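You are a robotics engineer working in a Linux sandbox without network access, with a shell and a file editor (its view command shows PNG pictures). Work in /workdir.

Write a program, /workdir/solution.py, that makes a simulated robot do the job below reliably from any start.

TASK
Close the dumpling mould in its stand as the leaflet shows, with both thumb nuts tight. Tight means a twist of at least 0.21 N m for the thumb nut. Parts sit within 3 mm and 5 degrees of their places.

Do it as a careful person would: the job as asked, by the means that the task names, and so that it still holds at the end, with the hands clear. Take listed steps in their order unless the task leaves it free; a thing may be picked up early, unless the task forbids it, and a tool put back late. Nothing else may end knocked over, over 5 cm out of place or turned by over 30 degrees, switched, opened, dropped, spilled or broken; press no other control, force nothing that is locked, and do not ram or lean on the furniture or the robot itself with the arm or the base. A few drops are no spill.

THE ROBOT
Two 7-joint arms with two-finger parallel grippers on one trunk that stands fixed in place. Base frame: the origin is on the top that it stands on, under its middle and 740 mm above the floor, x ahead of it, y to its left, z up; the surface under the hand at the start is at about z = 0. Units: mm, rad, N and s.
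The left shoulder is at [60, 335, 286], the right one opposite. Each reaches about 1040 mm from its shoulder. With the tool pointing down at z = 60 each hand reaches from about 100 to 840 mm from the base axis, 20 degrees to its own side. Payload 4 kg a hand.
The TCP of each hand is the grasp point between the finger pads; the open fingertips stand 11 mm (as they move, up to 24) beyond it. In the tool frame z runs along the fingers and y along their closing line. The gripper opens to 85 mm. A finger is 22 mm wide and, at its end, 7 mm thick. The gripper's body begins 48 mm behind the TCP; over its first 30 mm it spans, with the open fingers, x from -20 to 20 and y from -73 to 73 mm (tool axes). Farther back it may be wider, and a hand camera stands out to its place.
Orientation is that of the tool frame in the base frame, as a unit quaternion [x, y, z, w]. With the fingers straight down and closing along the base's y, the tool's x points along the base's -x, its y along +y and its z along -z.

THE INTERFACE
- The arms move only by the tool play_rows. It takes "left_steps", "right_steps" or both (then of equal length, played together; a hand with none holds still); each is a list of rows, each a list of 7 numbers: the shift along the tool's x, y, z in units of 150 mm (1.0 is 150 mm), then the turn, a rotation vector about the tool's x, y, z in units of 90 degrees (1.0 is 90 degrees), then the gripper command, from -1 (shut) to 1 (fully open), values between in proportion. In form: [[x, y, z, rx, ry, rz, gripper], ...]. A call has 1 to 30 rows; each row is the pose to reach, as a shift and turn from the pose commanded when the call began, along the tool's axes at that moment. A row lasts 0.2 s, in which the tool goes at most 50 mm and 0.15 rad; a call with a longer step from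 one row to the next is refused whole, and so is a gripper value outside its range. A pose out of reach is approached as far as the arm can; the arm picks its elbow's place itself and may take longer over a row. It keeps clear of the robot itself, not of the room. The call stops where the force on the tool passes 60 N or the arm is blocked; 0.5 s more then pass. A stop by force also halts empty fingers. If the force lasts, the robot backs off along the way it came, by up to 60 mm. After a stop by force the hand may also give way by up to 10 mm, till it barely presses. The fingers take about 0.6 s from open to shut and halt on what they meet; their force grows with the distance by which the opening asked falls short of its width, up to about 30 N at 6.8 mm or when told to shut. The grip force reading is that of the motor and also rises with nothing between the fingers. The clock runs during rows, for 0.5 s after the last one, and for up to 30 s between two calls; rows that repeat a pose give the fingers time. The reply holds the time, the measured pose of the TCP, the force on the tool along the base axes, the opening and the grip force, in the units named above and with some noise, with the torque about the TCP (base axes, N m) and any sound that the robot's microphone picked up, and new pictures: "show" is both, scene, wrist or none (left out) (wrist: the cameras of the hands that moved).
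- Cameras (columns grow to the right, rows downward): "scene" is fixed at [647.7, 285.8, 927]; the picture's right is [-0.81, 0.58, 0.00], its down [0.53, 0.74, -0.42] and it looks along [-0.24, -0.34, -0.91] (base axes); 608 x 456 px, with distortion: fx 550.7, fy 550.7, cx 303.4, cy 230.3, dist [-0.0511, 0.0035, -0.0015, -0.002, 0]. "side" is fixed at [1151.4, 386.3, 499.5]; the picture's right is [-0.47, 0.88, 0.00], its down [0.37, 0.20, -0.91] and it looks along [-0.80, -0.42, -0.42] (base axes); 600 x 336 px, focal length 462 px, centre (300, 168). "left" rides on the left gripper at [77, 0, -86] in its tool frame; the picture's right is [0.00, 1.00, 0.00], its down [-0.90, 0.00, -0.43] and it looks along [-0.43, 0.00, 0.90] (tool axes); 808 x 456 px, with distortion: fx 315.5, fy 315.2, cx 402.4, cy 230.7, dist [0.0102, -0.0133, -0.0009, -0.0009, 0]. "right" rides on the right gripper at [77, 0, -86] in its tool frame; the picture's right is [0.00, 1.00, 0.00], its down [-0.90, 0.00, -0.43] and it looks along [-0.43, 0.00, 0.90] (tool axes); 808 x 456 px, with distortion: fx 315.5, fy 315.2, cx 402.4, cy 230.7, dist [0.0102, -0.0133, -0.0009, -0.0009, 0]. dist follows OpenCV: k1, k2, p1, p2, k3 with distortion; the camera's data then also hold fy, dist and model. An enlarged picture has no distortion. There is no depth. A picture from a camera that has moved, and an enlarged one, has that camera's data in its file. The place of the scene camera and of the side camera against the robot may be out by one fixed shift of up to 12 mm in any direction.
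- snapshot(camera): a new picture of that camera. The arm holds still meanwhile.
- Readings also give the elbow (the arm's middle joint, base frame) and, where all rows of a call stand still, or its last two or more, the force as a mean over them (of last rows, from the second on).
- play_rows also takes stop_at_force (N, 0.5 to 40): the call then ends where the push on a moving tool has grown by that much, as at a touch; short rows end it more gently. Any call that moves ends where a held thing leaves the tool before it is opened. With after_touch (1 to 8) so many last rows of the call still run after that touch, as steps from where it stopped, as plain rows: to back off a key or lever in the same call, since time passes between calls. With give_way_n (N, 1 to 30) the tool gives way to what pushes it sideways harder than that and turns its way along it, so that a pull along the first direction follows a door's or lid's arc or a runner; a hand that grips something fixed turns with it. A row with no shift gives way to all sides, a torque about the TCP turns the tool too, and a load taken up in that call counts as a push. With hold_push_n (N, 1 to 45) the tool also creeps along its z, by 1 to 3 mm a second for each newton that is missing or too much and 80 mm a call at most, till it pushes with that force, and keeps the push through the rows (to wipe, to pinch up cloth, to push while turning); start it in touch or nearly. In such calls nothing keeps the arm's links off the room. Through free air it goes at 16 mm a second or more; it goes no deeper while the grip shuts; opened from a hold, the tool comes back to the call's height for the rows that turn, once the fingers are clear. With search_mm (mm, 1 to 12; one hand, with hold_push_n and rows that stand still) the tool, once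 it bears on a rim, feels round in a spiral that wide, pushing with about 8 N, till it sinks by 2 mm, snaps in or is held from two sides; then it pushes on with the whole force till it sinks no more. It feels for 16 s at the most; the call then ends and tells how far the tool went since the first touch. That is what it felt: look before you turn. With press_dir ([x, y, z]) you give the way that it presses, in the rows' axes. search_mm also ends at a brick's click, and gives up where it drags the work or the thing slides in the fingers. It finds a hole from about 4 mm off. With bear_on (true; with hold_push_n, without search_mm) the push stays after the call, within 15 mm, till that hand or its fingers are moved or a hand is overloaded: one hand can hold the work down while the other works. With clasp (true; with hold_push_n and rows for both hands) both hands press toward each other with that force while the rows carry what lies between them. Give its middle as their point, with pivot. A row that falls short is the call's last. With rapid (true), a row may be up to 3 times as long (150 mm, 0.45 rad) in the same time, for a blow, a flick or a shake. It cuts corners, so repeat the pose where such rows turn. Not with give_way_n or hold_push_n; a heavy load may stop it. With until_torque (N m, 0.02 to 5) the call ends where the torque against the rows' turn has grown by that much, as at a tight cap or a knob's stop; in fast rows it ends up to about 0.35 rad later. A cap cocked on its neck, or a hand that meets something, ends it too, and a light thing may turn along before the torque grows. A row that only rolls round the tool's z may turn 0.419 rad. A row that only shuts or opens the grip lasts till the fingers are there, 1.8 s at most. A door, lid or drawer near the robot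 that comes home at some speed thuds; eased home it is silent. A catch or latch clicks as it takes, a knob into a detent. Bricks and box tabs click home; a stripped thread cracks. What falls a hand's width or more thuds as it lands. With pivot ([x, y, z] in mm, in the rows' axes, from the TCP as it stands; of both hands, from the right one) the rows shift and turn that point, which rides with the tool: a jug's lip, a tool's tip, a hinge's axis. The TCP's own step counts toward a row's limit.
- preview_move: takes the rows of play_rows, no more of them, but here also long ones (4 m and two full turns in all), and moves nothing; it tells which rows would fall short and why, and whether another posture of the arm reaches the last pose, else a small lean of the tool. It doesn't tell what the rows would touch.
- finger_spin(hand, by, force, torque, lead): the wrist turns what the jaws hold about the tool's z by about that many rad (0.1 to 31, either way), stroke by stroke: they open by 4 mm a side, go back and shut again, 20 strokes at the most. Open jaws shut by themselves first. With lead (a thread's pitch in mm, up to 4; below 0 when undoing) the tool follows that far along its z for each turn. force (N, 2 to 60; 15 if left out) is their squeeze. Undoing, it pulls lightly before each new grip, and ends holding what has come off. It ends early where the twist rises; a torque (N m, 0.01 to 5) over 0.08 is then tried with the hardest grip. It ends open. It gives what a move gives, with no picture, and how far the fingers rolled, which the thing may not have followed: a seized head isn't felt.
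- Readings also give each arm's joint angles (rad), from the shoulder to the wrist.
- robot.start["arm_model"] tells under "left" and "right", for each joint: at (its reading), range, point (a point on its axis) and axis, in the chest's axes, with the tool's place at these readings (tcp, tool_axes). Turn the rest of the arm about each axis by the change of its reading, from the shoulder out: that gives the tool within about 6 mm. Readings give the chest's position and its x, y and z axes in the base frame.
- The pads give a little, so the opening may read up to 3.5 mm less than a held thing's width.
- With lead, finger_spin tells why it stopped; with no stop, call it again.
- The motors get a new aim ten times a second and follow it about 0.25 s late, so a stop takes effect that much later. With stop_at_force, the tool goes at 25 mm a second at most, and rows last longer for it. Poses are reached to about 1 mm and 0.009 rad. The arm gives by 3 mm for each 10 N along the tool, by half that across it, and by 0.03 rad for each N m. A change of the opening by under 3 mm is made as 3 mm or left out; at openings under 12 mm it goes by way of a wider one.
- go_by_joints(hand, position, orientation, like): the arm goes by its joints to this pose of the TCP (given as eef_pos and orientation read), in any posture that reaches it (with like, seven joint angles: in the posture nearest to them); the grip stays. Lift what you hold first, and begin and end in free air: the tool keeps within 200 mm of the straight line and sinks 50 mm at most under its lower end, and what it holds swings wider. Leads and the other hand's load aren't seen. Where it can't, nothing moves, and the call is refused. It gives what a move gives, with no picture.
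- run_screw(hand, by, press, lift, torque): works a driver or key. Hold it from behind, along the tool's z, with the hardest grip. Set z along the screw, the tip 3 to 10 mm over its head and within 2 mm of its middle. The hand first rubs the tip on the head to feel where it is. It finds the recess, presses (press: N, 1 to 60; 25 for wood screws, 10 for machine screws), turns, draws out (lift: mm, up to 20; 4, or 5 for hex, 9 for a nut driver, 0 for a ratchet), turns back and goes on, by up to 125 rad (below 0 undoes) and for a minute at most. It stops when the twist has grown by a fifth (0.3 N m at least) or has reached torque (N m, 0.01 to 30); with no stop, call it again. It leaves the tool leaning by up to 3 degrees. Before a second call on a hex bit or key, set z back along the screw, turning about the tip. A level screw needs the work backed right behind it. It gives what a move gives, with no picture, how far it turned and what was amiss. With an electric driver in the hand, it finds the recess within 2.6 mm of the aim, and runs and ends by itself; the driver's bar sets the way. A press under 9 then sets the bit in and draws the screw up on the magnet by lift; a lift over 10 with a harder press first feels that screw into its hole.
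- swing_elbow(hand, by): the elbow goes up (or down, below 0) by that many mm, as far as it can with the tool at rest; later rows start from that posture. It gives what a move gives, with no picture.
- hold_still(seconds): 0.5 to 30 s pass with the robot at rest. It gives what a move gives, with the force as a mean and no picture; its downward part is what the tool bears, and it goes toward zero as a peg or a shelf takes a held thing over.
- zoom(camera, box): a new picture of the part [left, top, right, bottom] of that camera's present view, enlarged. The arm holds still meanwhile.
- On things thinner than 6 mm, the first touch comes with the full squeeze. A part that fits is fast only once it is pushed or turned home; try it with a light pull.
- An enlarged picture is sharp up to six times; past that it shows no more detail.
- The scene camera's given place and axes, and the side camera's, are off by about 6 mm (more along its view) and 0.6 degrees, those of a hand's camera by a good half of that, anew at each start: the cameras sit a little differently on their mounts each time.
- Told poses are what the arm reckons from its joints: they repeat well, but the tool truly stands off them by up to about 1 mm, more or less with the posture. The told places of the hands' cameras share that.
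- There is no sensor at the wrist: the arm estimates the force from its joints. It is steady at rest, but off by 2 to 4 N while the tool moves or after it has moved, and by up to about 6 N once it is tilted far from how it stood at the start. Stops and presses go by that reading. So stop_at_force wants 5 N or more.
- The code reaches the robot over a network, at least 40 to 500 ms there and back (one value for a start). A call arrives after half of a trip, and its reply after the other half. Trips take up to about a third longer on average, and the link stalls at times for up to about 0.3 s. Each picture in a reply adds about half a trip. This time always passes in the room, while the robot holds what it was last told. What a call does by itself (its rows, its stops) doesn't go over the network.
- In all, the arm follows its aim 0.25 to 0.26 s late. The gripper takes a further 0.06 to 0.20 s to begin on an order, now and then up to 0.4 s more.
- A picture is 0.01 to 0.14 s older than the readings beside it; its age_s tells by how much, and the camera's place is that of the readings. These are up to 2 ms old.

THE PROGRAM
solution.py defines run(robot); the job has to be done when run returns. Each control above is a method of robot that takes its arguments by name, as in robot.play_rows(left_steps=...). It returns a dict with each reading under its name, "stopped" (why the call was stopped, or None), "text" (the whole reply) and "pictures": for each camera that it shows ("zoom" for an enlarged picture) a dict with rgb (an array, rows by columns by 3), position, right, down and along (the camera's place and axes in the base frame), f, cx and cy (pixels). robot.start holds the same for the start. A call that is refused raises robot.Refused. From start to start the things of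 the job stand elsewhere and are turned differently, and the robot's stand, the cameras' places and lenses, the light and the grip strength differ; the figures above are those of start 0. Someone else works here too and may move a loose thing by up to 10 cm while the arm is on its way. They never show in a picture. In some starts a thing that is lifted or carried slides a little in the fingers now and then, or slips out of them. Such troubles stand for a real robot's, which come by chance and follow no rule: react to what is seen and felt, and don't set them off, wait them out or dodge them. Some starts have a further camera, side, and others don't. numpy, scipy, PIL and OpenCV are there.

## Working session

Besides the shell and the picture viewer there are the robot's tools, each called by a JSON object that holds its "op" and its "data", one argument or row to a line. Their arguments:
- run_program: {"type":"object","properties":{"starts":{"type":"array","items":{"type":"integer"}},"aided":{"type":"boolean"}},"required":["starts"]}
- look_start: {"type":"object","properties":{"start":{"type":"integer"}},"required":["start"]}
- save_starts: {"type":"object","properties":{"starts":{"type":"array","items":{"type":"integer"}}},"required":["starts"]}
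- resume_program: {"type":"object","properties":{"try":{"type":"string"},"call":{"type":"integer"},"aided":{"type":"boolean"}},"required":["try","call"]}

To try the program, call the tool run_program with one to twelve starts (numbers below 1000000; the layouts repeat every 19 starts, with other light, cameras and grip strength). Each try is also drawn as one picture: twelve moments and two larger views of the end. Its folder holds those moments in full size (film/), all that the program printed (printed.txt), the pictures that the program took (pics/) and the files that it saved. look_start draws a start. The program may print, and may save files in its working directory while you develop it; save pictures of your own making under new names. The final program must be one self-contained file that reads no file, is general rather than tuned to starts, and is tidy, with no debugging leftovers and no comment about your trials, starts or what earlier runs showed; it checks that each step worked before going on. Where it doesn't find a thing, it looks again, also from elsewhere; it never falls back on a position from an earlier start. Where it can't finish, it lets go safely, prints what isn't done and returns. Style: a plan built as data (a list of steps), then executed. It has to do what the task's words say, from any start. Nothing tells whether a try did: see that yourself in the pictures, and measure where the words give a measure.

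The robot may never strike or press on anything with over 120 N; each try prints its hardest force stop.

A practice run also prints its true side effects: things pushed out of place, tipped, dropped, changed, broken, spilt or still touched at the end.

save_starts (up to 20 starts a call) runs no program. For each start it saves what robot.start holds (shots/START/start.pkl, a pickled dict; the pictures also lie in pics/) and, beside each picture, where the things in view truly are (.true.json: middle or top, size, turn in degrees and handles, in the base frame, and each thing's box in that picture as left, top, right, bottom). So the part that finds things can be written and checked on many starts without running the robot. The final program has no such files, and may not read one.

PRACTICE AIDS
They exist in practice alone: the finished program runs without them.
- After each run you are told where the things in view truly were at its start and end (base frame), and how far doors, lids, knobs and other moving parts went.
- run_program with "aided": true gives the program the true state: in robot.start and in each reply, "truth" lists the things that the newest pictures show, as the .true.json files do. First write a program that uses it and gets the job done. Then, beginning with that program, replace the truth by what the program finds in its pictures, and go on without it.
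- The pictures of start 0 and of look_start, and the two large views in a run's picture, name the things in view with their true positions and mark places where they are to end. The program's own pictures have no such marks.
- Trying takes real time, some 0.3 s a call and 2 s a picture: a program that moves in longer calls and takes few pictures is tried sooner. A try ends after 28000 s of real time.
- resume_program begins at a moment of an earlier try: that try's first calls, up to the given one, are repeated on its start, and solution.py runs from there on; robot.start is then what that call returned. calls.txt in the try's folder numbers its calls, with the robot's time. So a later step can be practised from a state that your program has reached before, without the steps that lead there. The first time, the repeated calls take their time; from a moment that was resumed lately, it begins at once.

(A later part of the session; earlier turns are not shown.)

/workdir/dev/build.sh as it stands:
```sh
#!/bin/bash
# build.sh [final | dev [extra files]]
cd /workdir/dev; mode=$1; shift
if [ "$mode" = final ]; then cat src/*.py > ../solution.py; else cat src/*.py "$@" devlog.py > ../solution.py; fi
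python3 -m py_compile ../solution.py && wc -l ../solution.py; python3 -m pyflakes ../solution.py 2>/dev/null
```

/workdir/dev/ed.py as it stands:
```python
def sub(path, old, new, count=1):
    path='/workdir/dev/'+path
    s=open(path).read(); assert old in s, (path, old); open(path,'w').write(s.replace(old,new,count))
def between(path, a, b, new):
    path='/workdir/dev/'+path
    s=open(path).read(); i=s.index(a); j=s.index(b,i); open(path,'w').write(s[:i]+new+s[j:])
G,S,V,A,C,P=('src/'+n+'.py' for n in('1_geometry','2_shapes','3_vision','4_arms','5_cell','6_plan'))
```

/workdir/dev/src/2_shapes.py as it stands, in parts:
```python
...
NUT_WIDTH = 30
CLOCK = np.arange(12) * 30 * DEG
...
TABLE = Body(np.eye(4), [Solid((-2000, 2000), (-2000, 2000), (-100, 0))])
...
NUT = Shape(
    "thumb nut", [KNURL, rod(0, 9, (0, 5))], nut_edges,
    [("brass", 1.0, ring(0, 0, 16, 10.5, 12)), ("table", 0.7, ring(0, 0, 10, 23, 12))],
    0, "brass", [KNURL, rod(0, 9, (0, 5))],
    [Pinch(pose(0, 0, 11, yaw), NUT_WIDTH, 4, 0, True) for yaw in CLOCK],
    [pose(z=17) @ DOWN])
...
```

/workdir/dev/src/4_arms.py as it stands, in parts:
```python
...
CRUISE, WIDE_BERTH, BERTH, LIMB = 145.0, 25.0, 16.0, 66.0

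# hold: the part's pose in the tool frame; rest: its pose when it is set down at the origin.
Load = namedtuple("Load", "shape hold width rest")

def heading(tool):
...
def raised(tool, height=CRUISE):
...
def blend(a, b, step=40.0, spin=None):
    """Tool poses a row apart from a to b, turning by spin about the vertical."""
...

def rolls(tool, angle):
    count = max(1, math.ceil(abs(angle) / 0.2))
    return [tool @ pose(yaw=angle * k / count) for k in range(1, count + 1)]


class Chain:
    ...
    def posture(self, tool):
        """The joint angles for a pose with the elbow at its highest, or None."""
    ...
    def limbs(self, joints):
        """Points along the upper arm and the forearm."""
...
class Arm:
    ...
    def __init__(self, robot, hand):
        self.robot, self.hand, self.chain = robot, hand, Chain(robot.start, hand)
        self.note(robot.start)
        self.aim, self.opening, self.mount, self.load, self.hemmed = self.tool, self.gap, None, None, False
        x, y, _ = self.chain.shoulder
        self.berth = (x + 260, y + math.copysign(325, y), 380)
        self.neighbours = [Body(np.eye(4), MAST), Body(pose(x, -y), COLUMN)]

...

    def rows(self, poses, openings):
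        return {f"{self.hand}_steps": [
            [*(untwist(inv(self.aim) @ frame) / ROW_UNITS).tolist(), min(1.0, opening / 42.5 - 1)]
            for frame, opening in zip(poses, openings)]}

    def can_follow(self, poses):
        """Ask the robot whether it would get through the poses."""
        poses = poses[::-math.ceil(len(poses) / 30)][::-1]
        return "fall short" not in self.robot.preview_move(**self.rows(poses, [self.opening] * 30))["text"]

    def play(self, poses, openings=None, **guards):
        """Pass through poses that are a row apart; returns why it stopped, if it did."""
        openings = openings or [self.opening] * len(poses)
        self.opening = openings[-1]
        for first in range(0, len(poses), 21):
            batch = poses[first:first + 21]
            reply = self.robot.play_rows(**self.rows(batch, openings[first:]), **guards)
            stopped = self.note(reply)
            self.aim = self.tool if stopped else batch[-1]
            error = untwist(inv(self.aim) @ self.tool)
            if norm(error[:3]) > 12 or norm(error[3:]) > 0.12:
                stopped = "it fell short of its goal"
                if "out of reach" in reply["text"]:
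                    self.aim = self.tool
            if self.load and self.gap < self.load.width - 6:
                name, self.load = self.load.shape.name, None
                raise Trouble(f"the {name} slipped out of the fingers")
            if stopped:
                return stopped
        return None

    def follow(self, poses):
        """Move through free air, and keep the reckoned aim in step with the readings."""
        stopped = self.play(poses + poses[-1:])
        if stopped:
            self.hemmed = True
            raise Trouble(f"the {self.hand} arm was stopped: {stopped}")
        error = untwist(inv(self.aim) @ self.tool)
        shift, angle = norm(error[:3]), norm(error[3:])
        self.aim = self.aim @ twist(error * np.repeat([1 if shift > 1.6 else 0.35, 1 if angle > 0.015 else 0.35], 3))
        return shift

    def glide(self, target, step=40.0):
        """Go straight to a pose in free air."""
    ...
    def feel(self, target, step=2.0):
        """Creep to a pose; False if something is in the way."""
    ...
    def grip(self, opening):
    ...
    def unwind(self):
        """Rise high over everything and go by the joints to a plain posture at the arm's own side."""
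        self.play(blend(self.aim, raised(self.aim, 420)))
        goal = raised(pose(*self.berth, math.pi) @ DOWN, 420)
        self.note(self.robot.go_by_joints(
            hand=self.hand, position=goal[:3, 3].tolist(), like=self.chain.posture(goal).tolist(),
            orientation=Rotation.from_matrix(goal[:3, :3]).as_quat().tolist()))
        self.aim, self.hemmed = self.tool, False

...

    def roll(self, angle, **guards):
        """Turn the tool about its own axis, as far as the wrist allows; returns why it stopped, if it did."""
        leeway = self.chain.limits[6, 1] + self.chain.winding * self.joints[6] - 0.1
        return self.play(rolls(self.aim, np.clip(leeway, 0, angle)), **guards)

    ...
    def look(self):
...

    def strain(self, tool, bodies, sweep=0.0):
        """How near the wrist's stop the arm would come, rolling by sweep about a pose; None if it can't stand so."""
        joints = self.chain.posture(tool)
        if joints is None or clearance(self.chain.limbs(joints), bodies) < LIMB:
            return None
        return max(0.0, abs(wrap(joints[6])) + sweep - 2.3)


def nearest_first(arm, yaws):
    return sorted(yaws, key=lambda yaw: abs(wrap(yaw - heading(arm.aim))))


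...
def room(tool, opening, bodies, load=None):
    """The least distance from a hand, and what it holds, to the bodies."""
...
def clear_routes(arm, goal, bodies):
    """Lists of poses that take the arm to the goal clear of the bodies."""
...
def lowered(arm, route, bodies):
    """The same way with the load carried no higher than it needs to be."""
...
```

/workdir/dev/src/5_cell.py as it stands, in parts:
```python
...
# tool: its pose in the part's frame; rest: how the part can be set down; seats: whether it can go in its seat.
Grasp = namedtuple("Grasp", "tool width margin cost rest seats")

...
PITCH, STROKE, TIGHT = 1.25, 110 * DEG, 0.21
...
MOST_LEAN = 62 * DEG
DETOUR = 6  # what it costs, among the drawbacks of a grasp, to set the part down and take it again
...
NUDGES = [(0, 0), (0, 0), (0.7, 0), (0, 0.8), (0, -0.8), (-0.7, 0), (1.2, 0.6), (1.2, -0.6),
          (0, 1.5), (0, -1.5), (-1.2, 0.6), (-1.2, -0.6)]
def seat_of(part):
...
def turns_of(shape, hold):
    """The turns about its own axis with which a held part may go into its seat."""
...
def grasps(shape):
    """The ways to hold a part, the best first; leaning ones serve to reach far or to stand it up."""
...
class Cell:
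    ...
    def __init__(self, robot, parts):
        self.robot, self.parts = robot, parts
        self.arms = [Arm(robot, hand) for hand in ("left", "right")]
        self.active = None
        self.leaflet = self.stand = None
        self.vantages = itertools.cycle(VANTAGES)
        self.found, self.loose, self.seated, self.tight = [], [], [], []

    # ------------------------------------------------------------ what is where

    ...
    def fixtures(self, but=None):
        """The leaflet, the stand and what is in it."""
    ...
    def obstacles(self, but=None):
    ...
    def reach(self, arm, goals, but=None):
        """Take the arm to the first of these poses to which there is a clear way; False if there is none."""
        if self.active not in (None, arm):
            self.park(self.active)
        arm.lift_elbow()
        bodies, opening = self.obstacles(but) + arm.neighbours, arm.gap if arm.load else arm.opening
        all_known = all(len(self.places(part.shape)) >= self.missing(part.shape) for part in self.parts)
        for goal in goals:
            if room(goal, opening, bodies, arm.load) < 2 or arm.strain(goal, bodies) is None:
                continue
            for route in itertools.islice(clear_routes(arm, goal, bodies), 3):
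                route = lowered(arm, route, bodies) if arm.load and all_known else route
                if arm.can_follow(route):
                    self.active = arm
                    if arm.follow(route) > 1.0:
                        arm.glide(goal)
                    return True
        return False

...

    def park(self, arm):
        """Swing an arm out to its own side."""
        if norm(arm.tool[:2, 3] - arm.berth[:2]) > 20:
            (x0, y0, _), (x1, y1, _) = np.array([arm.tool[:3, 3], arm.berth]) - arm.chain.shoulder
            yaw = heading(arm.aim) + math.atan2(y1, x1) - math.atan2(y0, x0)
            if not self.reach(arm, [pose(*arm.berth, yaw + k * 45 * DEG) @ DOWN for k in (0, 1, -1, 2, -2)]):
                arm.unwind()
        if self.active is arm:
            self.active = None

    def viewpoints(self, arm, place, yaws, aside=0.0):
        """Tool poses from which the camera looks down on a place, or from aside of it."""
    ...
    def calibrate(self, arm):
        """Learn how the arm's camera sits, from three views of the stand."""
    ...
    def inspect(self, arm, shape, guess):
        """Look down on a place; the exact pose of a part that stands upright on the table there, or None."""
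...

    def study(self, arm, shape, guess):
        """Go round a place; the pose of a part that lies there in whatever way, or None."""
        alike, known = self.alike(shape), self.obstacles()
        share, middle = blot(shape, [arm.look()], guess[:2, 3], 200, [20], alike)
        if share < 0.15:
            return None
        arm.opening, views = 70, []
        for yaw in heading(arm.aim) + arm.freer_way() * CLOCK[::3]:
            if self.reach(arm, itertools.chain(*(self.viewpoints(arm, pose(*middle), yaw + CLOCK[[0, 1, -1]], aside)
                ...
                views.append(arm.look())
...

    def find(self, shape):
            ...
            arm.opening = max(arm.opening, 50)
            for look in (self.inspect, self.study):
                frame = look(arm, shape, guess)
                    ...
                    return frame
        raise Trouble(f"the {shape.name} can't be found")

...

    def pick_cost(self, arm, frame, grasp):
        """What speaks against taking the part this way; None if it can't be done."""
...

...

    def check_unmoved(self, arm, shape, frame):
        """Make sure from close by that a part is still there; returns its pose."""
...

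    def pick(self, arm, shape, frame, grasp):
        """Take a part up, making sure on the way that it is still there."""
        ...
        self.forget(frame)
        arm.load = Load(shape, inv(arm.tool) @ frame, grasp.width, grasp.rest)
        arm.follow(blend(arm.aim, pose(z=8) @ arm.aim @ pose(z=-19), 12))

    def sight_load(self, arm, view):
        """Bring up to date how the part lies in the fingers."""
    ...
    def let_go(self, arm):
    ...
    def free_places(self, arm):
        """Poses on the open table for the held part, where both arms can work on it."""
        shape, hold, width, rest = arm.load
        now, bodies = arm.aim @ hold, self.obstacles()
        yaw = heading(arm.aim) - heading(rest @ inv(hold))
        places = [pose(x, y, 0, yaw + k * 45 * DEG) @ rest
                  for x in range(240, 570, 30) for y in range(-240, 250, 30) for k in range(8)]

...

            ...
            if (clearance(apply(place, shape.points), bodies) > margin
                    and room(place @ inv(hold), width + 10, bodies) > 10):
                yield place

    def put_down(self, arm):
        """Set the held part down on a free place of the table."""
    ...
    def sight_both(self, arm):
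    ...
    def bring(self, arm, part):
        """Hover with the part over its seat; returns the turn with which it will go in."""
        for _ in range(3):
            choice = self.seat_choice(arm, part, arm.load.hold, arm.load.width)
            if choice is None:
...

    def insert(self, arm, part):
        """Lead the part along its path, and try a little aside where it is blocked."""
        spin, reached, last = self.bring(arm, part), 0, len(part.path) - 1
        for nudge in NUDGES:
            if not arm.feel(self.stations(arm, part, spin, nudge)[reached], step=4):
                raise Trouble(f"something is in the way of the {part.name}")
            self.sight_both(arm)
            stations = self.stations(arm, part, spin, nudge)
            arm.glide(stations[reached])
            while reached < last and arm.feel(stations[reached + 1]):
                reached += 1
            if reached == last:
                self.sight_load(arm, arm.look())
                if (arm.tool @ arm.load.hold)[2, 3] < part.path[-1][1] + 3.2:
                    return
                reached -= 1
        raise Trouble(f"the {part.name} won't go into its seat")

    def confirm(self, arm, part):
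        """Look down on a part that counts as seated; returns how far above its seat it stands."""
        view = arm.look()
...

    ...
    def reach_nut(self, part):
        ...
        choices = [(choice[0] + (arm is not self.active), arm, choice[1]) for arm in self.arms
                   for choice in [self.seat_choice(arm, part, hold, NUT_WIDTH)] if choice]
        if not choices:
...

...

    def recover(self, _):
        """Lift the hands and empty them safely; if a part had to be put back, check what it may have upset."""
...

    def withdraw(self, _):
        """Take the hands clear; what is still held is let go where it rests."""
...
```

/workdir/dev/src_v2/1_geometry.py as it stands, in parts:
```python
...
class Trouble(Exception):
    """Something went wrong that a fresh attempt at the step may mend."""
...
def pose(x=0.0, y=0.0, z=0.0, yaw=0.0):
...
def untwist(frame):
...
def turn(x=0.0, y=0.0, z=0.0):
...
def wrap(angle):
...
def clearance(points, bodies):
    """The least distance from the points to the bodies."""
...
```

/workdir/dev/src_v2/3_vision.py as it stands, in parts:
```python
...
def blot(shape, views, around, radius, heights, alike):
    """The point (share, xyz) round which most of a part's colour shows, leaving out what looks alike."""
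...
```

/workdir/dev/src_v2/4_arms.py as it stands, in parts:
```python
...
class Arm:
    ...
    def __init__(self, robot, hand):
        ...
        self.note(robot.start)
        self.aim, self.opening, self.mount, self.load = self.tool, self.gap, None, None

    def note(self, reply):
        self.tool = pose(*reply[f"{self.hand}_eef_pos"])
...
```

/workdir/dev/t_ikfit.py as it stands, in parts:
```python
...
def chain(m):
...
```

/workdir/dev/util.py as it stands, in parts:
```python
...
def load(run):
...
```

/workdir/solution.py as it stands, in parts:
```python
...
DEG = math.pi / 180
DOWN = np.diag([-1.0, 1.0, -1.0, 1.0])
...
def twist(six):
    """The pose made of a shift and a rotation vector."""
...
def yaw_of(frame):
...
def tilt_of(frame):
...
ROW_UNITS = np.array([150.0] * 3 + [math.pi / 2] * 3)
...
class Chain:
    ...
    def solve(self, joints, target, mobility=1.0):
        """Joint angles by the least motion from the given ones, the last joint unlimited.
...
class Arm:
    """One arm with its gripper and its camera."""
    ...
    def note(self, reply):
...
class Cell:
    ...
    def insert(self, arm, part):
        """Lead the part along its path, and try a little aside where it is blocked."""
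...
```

```bash
cd /workdir/dev; cat t_fit.py | head -30; ./build.sh final; cat > t_route.py <<'E'
import sys; sys.path.insert(0,'/workdir')
from util import *
import solution as S
from solution import *
np.set_printoptions(suppress=True,precision=2,linewidth=200)
def show(F): return np.r_[F[:3,3],yaw_of(F)/DEG,tilt_of(F)/DEG]
run,n=sys.argv[1],int(sys.argv[2])
L=load(run); start=pickle.load(open(glob.glob(f'/workdir/runs/{run}*/start.pkl')[0],'rb'))
class R: pass
R.start=start
e=[e for e in L if e['n']==n][0]; hand=list(e['kw'])[0].split('_')[0]
arm=Arm(R,hand); arm.note(e['state']); q=arm.joints
for k,r in enumerate(e['kw'][hand+'_steps']):
    T=arm.tool@twist(np.array(r[:6])*ROW_UNITS); q=arm.chain.solve(q,T) if q is not None else None
    print(k+1,show(T@DOWN),q)
print(e['text'])
E
python3 t_route.py 024_start7 1069
```

```text
import time,sys
src=''.join(open(f'src/{n}').read() for n in ('1_geometry.py','2_shapes.py','3_vision.py')); exec(src)
from util import *
np.set_printoptions(suppress=True,precision=2,linewidth=200)
def toolpose(st,h='left'):
    T=pose(*st[h+'_eef_pos']); T[:3,:3]=Rotation.from_quat(st[h+'_orientation']).as_matrix(); return T
def mkview(P,tag,mount=None,h='left'):
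    p,st=P[tag]; return View(p,mount,[Body(toolpose(st,h),gripper(st[h+'_finger_gap']))])
def draw(view,items,k=2,crop=None,known=()):
    im=cv2.resize(view.rgb.astype('u1'),None,fx=k,fy=k,interpolation=cv2.INTER_CUBIC)
    allp=[]
    for shape,f in items:
        e=shape.edges(apply(inv(f.frame),view.eye)); X=apply(f.frame,e[:,:3])
        s=view.sees(X,[*known]+([] if shape.colour else [body(shape,f.frame)]))
        px=view.project(X[s]); allp.append(px)
        for u in px: cv2.circle(im,tuple(((u+.5)*k-.5).round().astype(int)),1,(255,0,0),-1)
        if f.matches is not None:
            for u in f.matches[1]: cv2.circle(im,tuple(((u+.5)*k-.5).round().astype(int)),1,(0,255,0),-1)
    if crop:
        c=(np.vstack(allp).min(0)+np.vstack(allp).max(0))/2*k
        x=int(np.clip(c[0]-crop[0]/2,0,im.shape[1]-crop[0])); y=int(np.clip(c[1]-crop[1]/2,0,im.shape[0]-crop[1]))
        im=im[y:y+crop[1],x:x+crop[0]]
    return im
def show(F): return np.r_[F[:3,3],yaw_of(F)/DEG,tilt_of(F)/DEG]
FLAT=(6,6,.3,.002,.002,.1)
def cal(P,tags,around,verbose=True):
    S=[]
    for t in tags:
        v=mkview(P,t); t0=time.time()
        sc,g=search(STAND,[v],around,50,2.5)[0]; t1=time.time()
1632 ../solution.py
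1 [ 356.7  -243.     57.1    90.      0.16] [ 0.55  0.49  0.35  2.3  -0.41  0.41 -1.43]
2 [ 357.1  -230.14   57.08   97.9     0.16] [ 0.57  0.49  0.32  2.28 -0.37  0.41 -1.37]
3 [ 357.5  -217.28   57.05  105.79    0.16] [ 0.58  0.5   0.29  2.27 -0.33  0.42 -1.32]
4 [ 357.9  -204.43   57.03  113.69    0.16] [ 0.59  0.5   0.25  2.25 -0.29  0.42 -1.26]
5 [ 358.3  -191.57   57.01  121.59    0.16] [ 0.6   0.5   0.22  2.23 -0.25  0.43 -1.2 ]
6 [ 358.7  -178.71   56.98  129.48    0.15] [ 0.61  0.51  0.19  2.21 -0.21  0.43 -1.13]
7 [ 359.1  -165.85   56.96  137.38    0.15] [ 0.62  0.52  0.15  2.19 -0.17  0.44 -1.07]
8 [ 359.5  -153.     56.94  145.27    0.14] [ 0.62  0.53  0.12  2.17 -0.13  0.45 -1.01]
9 [ 359.89 -140.14   56.91  153.17    0.13] [ 0.63  0.53  0.09  2.15 -0.09  0.46 -0.94]
10 [ 360.29 -127.28   56.89  161.07    0.12] [ 0.63  0.54  0.05  2.12 -0.05  0.48 -0.87]
11 [ 360.69 -114.42   56.87  168.96    0.11] [ 0.63  0.55  0.02  2.1  -0.01  0.49 -0.8 ]
12 [ 361.09 -101.57   56.84  176.86    0.1 ] [ 0.63  0.57 -0.02  2.07  0.03  0.51 -0.73]
13 [ 361.49  -88.69   64.82 -175.24    0.09] [ 0.63  0.56 -0.06  2.03  0.06  0.55 -0.65]
14 [ 361.89  -75.79   88.8  -167.35    0.08] [ 0.62  0.52 -0.11  1.99  0.09  0.64 -0.56]
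15 [ 362.29  -62.93   88.77 -159.45    0.07] [ 0.62  0.54 -0.14  1.96  0.12  0.65 -0.48]
16 [ 362.69  -50.03  112.75 -151.56    0.05] [ 0.61  0.51 -0.19  1.9   0.14  0.74 -0.38]
17 [ 363.09  -37.15  128.73 -143.66    0.04] [ 0.6   0.5  -0.24  1.85  0.16  0.81 -0.28]
18 [ 363.49  -24.27  136.7  -135.76    0.03] [ 0.59  0.51 -0.28  1.81  0.18  0.85 -0.18]
19 [ 363.89  -11.42  136.68 -127.87    0.02] [ 0.59  0.53 -0.31  1.78  0.21  0.86 -0.09]
20 [ 364.29    1.44  136.66 -119.97    0.02] [ 0.59  0.56 -0.35  1.74  0.23  0.88  0.01]
21 [ 364.69   14.3   136.63 -112.07    0.03] [ 0.59  0.58 -0.38  1.71  0.26  0.91  0.11]
22 [ 365.09   27.17  144.61 -104.18    0.04] [ 0.59  0.59 -0.42  1.66  0.29  0.95  0.21]
23 [365.49  40.03 144.59 -96.28   0.06] [ 0.59  0.62 -0.46  1.62  0.31  0.97  0.31]
24 [365.88  52.89 144.56 -88.39   0.08] [ 0.59  0.65 -0.49  1.58  0.34  1.    0.41]
25 [366.28  65.75 144.54 -80.49   0.09] [ 0.59  0.68 -0.52  1.54  0.37  1.02  0.52]
26 [366.68  78.6  144.52 -72.59   0.11] [ 0.6   0.7  -0.55  1.5   0.4   1.05  0.63]
27 [367.08  91.46 144.49 -64.7    0.12] [ 0.61  0.73 -0.58  1.46  0.43  1.08  0.73]
28 [367.48 104.32 144.47 -56.8    0.14] [ 0.61  0.76 -0.62  1.42  0.46  1.11  0.85]
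29 [367.88 117.16 136.45 -48.9    0.15] [ 0.62  0.8  -0.64  1.38  0.5   1.12  0.95]
30 [367.88 117.15 129.27 -48.9    0.15] [ 0.63  0.81 -0.64  1.39  0.5   1.11  0.95]
right hand would fall short: row 24, 25, 26, 27, 28, 29, 30 (row 24: joint 6, 7 at its end (1 is at the shoulder); short by 4.0 mm and 1.466 rad; another posture of the arm reaches the last pose)
```

```bash
cd /workdir/dev; rm -rf src_v3; cp -r src src_v3; cat > e1.py <<'E'
from ed import *
# previews past half a turn
between(A,'    def rows(self, poses, openings):','    def can_follow','''    def rows(self, poses, openings):
        """The poses as rows; their turns count on past half a turn."""
        rows, last = [], np.zeros(3)
        for frame, opening in zip(poses, openings):
            step = untwist(inv(self.aim) @ frame)
            if norm(step[3:] - last) > math.pi:
                step[3:] *= 1 - 2 * math.pi / norm(step[3:])
            rows.append([*(step / ROW_UNITS).tolist(), min(1.0, opening / 42.5 - 1)])
            last = step[3:]
        return {f"{self.hand}_steps": rows}

''')
sub(A,'''def rolls(tool, angle):
    count = max(1, math.ceil(abs(angle) / 0.2))''','''def rolls(tool, angle, step=0.2):
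    count = max(1, math.ceil(abs(angle) / step))''')
sub(A,'''    def roll(self, angle, **guards):''','''    def roll(self, angle, step=0.2, **guards):''')
sub(A,'''np.clip(leeway, 0, angle)), **guards)''','''np.clip(leeway, 0, angle), step), **guards)''')
sub(A,'''        self.aim, self.opening, self.mount, self.load, self.hemmed = self.tool, self.gap, None, None, False
''','''        self.aim, self.opening, self.mount, self.load = self.tool, self.gap, None, None
        self.hitches = 0  # moves that failed since the arm last took up a plain posture
''')
sub(A,'''            self.hemmed = True
''','''            self.hitches += 1
''')
sub(A,'''self.aim, self.hemmed = self.tool, False''','''self.aim, self.hitches = self.tool, 0''')
between(A,'    def strain(self','def nearest_first','''    def wrist_at(self, tool, bodies):
        """The last joint's angle at a pose; None if the arm can't stand so, clear of the bodies."""
        joints = self.chain.posture(tool)
        if joints is None or clearance(self.chain.limbs(joints), bodies) < LIMB:
            return None
        return wrap(joints[6])


def strain(before, wrist, sweep=0.0):
    """What speaks against turning the last joint to an angle, and then by sweep to either side."""
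    return 0.15 * abs(wrist - before) + max(0.0, abs(wrist) + sweep - 2.3)


''')
between(C,'        for goal in goals:\n            if room(goal','    def park','''        goals = (goal for goal in goals
                 if room(goal, opening, bodies, arm.load) > 2 and arm.wrist_at(goal, bodies) is not None)
        for goal in itertools.islice(goals, 6):
            for route in itertools.islice(clear_routes(arm, goal, bodies), 3):
                route = lowered(arm, route, bodies) if arm.load and all_known else route
                if arm.can_follow(route):
                    self.active = arm
                    if arm.follow(route) > 1.0:
                        arm.glide(goal)
                    return True
        return False

    def travel(self, arm, goals):
        if not self.reach(arm, goals):
            arm.hitches += 1
            raise Trouble(f"the {arm.hand} arm has no clear way to its goal")

''')
between(C,'    def pick_cost','    def check_unmoved','''    def pick_choice(self, arm, frame, grasp):
        """The (cost, wrist angle) of taking a part this way; None if it can't be done."""
        tool, bodies = frame @ grasp.tool, self.obstacles(frame) + arm.neighbours
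        if tilt_of(tool @ DOWN) > MOST_LEAN or room(tool, grasp.width, [TABLE, *bodies]) < 1:
            return None
        way = [pose(z=up) @ tool @ pose(z=-back) for back, up in ((0, 0), (19, 0), (38, 0), (38, 25), (38, 50))]
        gap = min(room(station, grasp.width + grasp.margin, bodies) for station in way)
        wrist = arm.wrist_at(tool, bodies) if gap > 2.5 else None
        if wrist is None:
            return None
        setbacks = sum(other is arm and way is grasp.tool for other, way in self.setbacks)
        return (grasp.cost + strain(arm.joints[6], wrist) + max(0, 12 - gap) / 5
                + 1.5 * (arm is not self.active) + 3 * setbacks), wrist

    def seat_choice(self, arm, part, hold, width, before):
        """The best (cost, turn) for seating a part held like this, from a wrist angle; None if none."""
        choices, others, sweep = [], self.fixtures(but=part) + arm.neighbours, STROKE / 2 * (part.shape is NUT)
        for spin in turns_of(part.shape, hold):
            tool = self.stand @ seat_of(part) @ spin @ inv(hold)
            gap = min(room(station, width + 9, others) for station in [tool, *rolls(tool, 2 * sweep)])
            wrist = arm.wrist_at(tool @ pose(yaw=sweep), others) if gap > 0.5 else None
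            if wrist is not None:
                choices.append((2 * strain(before, wrist, sweep) + max(0, 9 - gap) / 5, spin))
        return min(choices, key=lambda choice: choice[0], default=None)

    def grasp_choices(self, part, frame):
        """Ways (arm, grasp, direct) to take a part, the best first; unless direct, it is to be set down again."""
        queue = []
        for grasp in grasps(part.shape):
            while queue and queue[0][0] <= grasp.cost:
                yield queue.pop(0)[1:]
            for arm in self.arms:
                if pick := self.pick_choice(arm, frame, grasp):
                    seat = grasp.seats and self.seat_choice(arm, part, inv(grasp.tool), grasp.width, pick[1])
                    queue.append((pick[0] + (seat[0] if seat else DETOUR * grasp.seats), arm, grasp, bool(seat)))
                    queue.sort(key=lambda choice: choice[0])
        yield from (choice[1:] for choice in queue)

    def approach(self, part, frame):
        """Bring open fingers close to a part; returns the choice for which that worked."""
        tried = []
        for arm, grasp, direct in self.grasp_choices(part, frame):
            if any(arm is other and norm(grasp.tool[:3, :3] - tool[:3, :3]) < 0.1 for other, tool in tried):
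                continue
            if arm.mount is None:
                self.calibrate(arm)
            arm.opening = grasp.width + grasp.margin
            if self.reach(arm, [frame @ grasp.tool @ pose(z=-38)], but=frame):
                return arm, grasp, direct
            tried.append((arm, grasp.tool))
            if len(tried) > 12:
                arm.hitches += 1
                break
        raise Trouble(f"there is no way to take hold of the {part.name}")

''')
sub(C,'''Grasp = namedtuple''','''Grasp = namedtuple''')
sub(A,'''# hold: the part's pose in the tool frame; rest: its pose when it is set down at the origin.
Load = namedtuple("Load", "shape hold width rest")''','''# hold: the part's pose in the tool frame.
Load = namedtuple("Load", "shape hold grasp")''')
sub(A,'self.gap < self.load.width - 6','self.gap < self.load.grasp.width - 6')
sub(C,'Load(shape, inv(arm.tool) @ frame, grasp.width, grasp.rest)','Load(shape, inv(arm.tool) @ frame, grasp)')
sub(C,'''        shape, hold, width, rest = arm.load
''','''        shape, hold, grasp = arm.load
''')
sub(C,'heading(rest @ inv(hold))','heading(grasp.rest @ inv(hold))')
sub(C,'yaw + k * 45 * DEG) @ rest','yaw + k * 45 * DEG) @ grasp.rest')
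sub(C,'room(place @ inv(hold), width + 10, bodies)','room(place @ inv(hold), grasp.width + 10, bodies)')
sub(C,'self.seat_choice(arm, part, arm.load.hold, arm.load.width)','self.seat_choice(arm, part, arm.load.hold, arm.load.grasp.width, arm.joints[6])')
sub(C,'self.seat_choice(arm, part, hold, NUT_WIDTH)]','self.seat_choice(arm, part, hold, NUT_WIDTH, arm.joints[6])]')
sub(C,'''        self.found, self.loose, self.seated, self.tight = [], [], [], []
''','''        self.found, self.loose, self.seated, self.tight = [], [], [], []
        self.setbacks = []  # (arm, way of holding) with which a part had to be put back
''')
# seating
between(C,'    def insert(self','    def confirm','''    def insert(self, arm, part):
        """Lead the part along its path, and try a little aside where it is blocked."""
        spin, reached, last = self.bring(arm, part), 0, len(part.path) - 1
        for tries, nudge in enumerate(NUDGES):
            if not arm.feel(self.stations(arm, part, spin, nudge)[reached], step=4):
                if tries and part.shape is NUT:
                    return  # the thread has caught it
                raise Trouble(f"something is in the way of the {part.name}")
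            self.sight_both(arm)
            stations = self.stations(arm, part, spin, nudge)
            arm.glide(stations[reached])
            while arm.feel(stations[reached + 1]) and reached + 1 < last:
                reached += 1
            if reached + 1 == last:
                self.sight_load(arm, arm.look())
                if (arm.tool @ arm.load.hold)[2, 3] < part.path[-1][1] + 3.0:
                    return
        raise Trouble(f"the {part.name} won't go into its seat")

''')
between(C,'    def recover(self','    def withdraw','''    def lift(self, arm):
        """Raise a hand to the cruising height, without what is caught fast."""
        if arm.load and not arm.feel(pose(z=12) @ arm.aim, step=4):
            self.let_go(arm)
        if not arm.load:
            arm.grip(max(arm.opening, min(85, arm.gap + 10)))
        arm.play(blend(arm.aim, raised(arm.aim), 20))

    def recover(self, _):
        """Lift the hands and empty them safely; if a part had to be put back, check what it may have upset."""
        for arm in self.arms:
            if arm.tool[2, 3] < CRUISE - 5:
                self.lift(arm)
            if arm.hitches > bool(arm.load):
                arm.unwind()
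            if arm.load:
                self.setbacks.append((arm, arm.load.grasp.tool))
                self.put_down(arm)
                if arm.hitches:
                    arm.unwind()
                if self.seated and self.seated[-1].shape is not NUT:
                    yaws = nearest_first(arm, yaw_of(self.stand) + CLOCK[::6])
                    self.travel(arm, self.viewpoints(arm, self.stand, yaws))
                    self.confirm(arm, self.seated[-1])

''')
# finding
between(C,'    def study(self','        arm.opening, views = 70','''    def study(self, arm, shape, middle):
        """Go round a point; the pose of a part that lies there in whatever way, or None."""
        alike, known = self.alike(shape), self.obstacles()
''')
between(C,'            for look in (self.inspect, self.study):','        raise Trouble(f"the {shape.name} can\'t be found")','''            frame = self.inspect(arm, shape, guess)
            if frame is None:
                share, middle = blot(shape, [arm.look()], guess[:2, 3], 200, [20], self.alike(shape))
                if share > 0.15:
                    frame = self.inspect(arm, shape, pose(*middle[:2], 0, heading(arm.aim)))
                    frame = self.study(arm, shape, middle) if frame is None else frame
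            if frame is not None:
                return frame
''')
E
python3 e1.py; ./build.sh final; grep -n "strain\|hemmed" src/*.py
```

```text
1662 ../solution.py
src/4_arms.py:231:def strain(before, wrist, sweep=0.0):
src/5_cell.py:351:        return (grasp.cost + strain(arm.joints[6], wrist) + max(0, 12 - gap) / 5
src/5_cell.py:362:                choices.append((2 * strain(before, wrist, sweep) + max(0, 9 - gap) / 5, spin))
```

```bash
cd /workdir/dev; ls; wc -l src/*; cat build.sh; cat devlog.py
```

```text
base0.py
base1.py
build.sh
col.py
devlog.py
dims.py
e1.py
e2.py
ed.py
exp1.py
exp10.py
exp11.py
exp2.py
exp3.py
exp4.py
exp5.py
exp6.py
exp7.py
exp8.py
exp9.py
faults.py
kin.py
notight.py
par.py
src
src_v1
src_v2
src_v3
t_a.py
t_b.py
t_elbow.py
t_fit.py
t_fit2.py
t_fit3.py
t_ik.py
t_ikfit.py
t_leaf.py
t_list.py
t_log.py
t_misc.py
t_nut.py
t_nut2.py
t_post.py
t_route.py
t_survey.py
t_tight.py
t_v.py
util.py
  194 src/1_geometry.py
  147 src/2_shapes.py
  301 src/3_vision.py
  315 src/4_arms.py
  647 src/5_cell.py
   58 src/6_plan.py
 1662 total
#!/bin/bash
# build.sh [final | dev [extra files]]
cd /workdir/dev; mode=$1; shift
if [ "$mode" = final ]; then cat src/*.py > ../solution.py; else cat src/*.py "$@" devlog.py > ../solution.py; fi
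python3 -m py_compile ../solution.py && wc -l ../solution.py; python3 -m pyflakes ../solution.py 2>/dev/null
# ---- development only
import pickle as _pk, time as _time
np.set_printoptions(suppress=True,precision=2,linewidth=200)
_LOG=[]
def _show(F): return np.r_[F[:3,3],yaw_of(F)/DEG,tilt_of(F)/DEG]
class _Spy:
    def __init__(s,r): s._r=r; s.start=r.start; s.Refused=r.Refused; s.state={k:v for k,v in r.start.items() if k not in('pictures','text','truth')}; s.n=0; s.t=0; s.old={}
    def resume(s,run,upto):
        import glob
        folder=glob.glob(f'/workdir/runs/{run}*')[0]
        L=_pk.load(open(folder+'/log.pkl','rb'))
        s.start=_pk.load(open(folder+'/start.pkl','rb')) if glob.glob(folder+'/start.pkl') else _pk.load(open('/workdir/shots/'+folder.split('start')[-1]+'/start.pkl','rb'))
        s.old={d['n']:d for d in L if d['n']<=upto}
    def __getattr__(s,name):
        f=getattr(s._r,name)
        def g(**kw):
            if s.n+1 in s.old:
                d=s.old[s.n+1]; assert d['call']==name,(d['n'],d['call'],name)
                r=dict(d['state'],stopped=d['stopped'],text=d['text'] or '',truth=d['truth'],pictures={c:dict(p,rgb=cv2.imdecode(np.frombuffer(p['rgb'],np.uint8),1)) for c,p in d.get('pictures',{}).items()})
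                if s.n+1==len(s.old): print('======== live from here')
            else: r=f(**kw)
            s.n+=1; s.t=r.get('t',s.t)
            if 'left_eef_pos' in r: s.state={k:v for k,v in r.items() if k not in('pictures','text','truth')}
            d={'call':name,'n':s.n,'kw':kw,'state':s.state,'stopped':r.get('stopped'),'truth':r.get('truth'),'text':r.get('text') if name!='play_rows' or r.get('stopped') or 'sound' in r.get('text','') or 'reach' in r.get('text','') else None}
            if r.get('pictures'):
                d['tag']=s.n; d['pictures']={c:dict(p,rgb=cv2.imencode('.png',p['rgb'])[1].tobytes()) for c,p in r['pictures'].items()}
            _LOG.append(d)
            if r.get('stopped'): print(f'      [{s.n}] STOPPED',r['stopped'][:150])
            for k in r:
                if 'sound' in k or 'heard' in k: print(f'      [{s.n}] {k}',r[k])
            return r
        return g
_SPY=[None]
def _fmt(x):
    if isinstance(x,Arm): return x.hand
    if isinstance(x,(Shape,Part)): return x.name
    if isinstance(x,Fit): return f'Fit({_show(x.frame)} q{x.quality:.2f} n{x.count})'
    if isinstance(x,Grasp): return f'Grasp({_show(x.tool@DOWN)} w{x.width} m{x.margin} c{x.cost:.1f})'
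    if isinstance(x,Body): return f'Body({_show(x.frame)})'
    if isinstance(x,np.ndarray): return str(_show(x if x[2,2]>0 else x@DOWN)) if x.shape==(4,4) else str(x)
    if isinstance(x,(list,tuple)): return '('+', '.join(_fmt(v) for v in x)+')'
    if isinstance(x,(float,np.floating)): return f'{x:.2f}'
    if isinstance(x,(int,str,bool,np.bool_)) or x is None: return str(x)
    return '_'
def _trace(cls,name,after=None):
    f=getattr(cls,name,None)
    if f is None: return
    def g(self,*a,**k):
        s=_SPY[0]; args=', '.join(_fmt(x) for x in (a[:1] if name=='reach' else a))
        try: r=f(self,*a,**k)
        except Trouble as e:
            print(f'  [{s.n} t{s.t:.0f}] {name}({args}) !! {e}'); raise
        print(f'  [{s.n} t{s.t:.0f}] {name}({args}) -> {_fmt(r)}', after(self,*a) if after else '')
        return r
    setattr(cls,name,g)
def _arm(c,arm,*a): return f'at {_show(arm.tool@DOWN)} q {arm.joints} droop {arm.chain.droop(arm.joints):.0f} gap {arm.gap}'
_trace(Cell,'find_leaflet')
_trace(Cell,'look_over',lambda c,_:_fmt(c.stand)+_fmt(c.loose))
_trace(Cell,'reach',_arm)
_trace(Cell,'calibrate',lambda c,arm:f'{arm.mount[:3]} {arm.mount[3:]/DEG} {_fmt(c.stand)}')
for _n in('sight_stand','refresh','inspect','approach','put_down','confirm','recover','place','insert','tighten','study','check_unmoved','overview','spot'): _trace(Cell,_n)
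_trace(Cell,'pick',_arm)
_trace(Arm,'unwind',lambda a:f'{a.joints}')
_cf=Arm.can_follow
def _c(arm,p):
    r=_cf(arm,p)
    if not r: print('    preview:',_LOG[-1]['text'][-260:])
    return r
Arm.can_follow=_c
_trace(Cell,'sight_load',lambda c,arm,v:f'hold {untwist(arm.load.hold@DOWN)[:3]} {untwist(DOWN@arm.load.hold)[3:]/DEG}')
_trace(Arm,'feel',lambda arm,t,*a:f'err {arm.tool[:3,3]-t[:3,3]} F {_SPY[0].state[arm.hand+"_force"]}')
for _n in('locate','blot','best_of'):
    def _w(f,_n=_n):
        def g(*a):
            t=_time.process_time(); r=f(*a)
            print(f'    {_n} -> {_fmt(r)} ({_time.process_time()-t:.1f}s)')
            if _n=='locate':
                tr=[d['truth'] for d in _LOG if d.get('truth')]
                if tr: print('      truth',[(x['centre'],x['yaw'],x['tilt']) for x in tr[-1] if x['name'][:4]==a[0].name[:4]],'mine',apply(r[1],a[0].solids[0].middle),'up',r[1][:3,2])
            return r
        return g
    globals()[_n]=_w(globals()[_n])
for _n in ('look_over','place','tighten','recover'):
    PLAN[:]=[s._replace(action=getattr(Cell,_n)) if s.action.__name__==_n else s for s in PLAN]
_roll=Arm.roll
def _r(arm,angle,**k):
    h=heading(arm.tool); t=arm.torque; r=_roll(arm,angle,**k)
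    if abs(angle)>.2: print(f'    roll {wrap(h-heading(arm.tool))/DEG:.0f} z {arm.tool[2,3]:.1f} T {t} {arm.torque} F {_SPY[0].state[arm.hand+"_force"]} q7 {arm.joints[6]:.2f}')
    else: print(f'    T {arm.torque}',end='')
    return r
Arm.roll=_r
_run=run
def run(robot):
    _SPY[0]=_Spy(robot); t0=_time.process_time()
    if 'RESUME' in globals(): _SPY[0].resume(*RESUME)
    _pk.dump(_SPY[0].start,open('start.pkl','wb'))
    import contextlib, io, sys
    out=open('trace.txt','w',buffering=1)
    try:
        with contextlib.redirect_stdout(out): _run(_SPY[0])
    finally:
        out.close(); print(''.join(l for l in open('trace.txt') if not l.startswith(' ')),end='')
        print('cpu',round(_time.process_time()-t0),'calls',_SPY[0].n)
        _pk.dump(_LOG,open('log.pkl','wb'))
```

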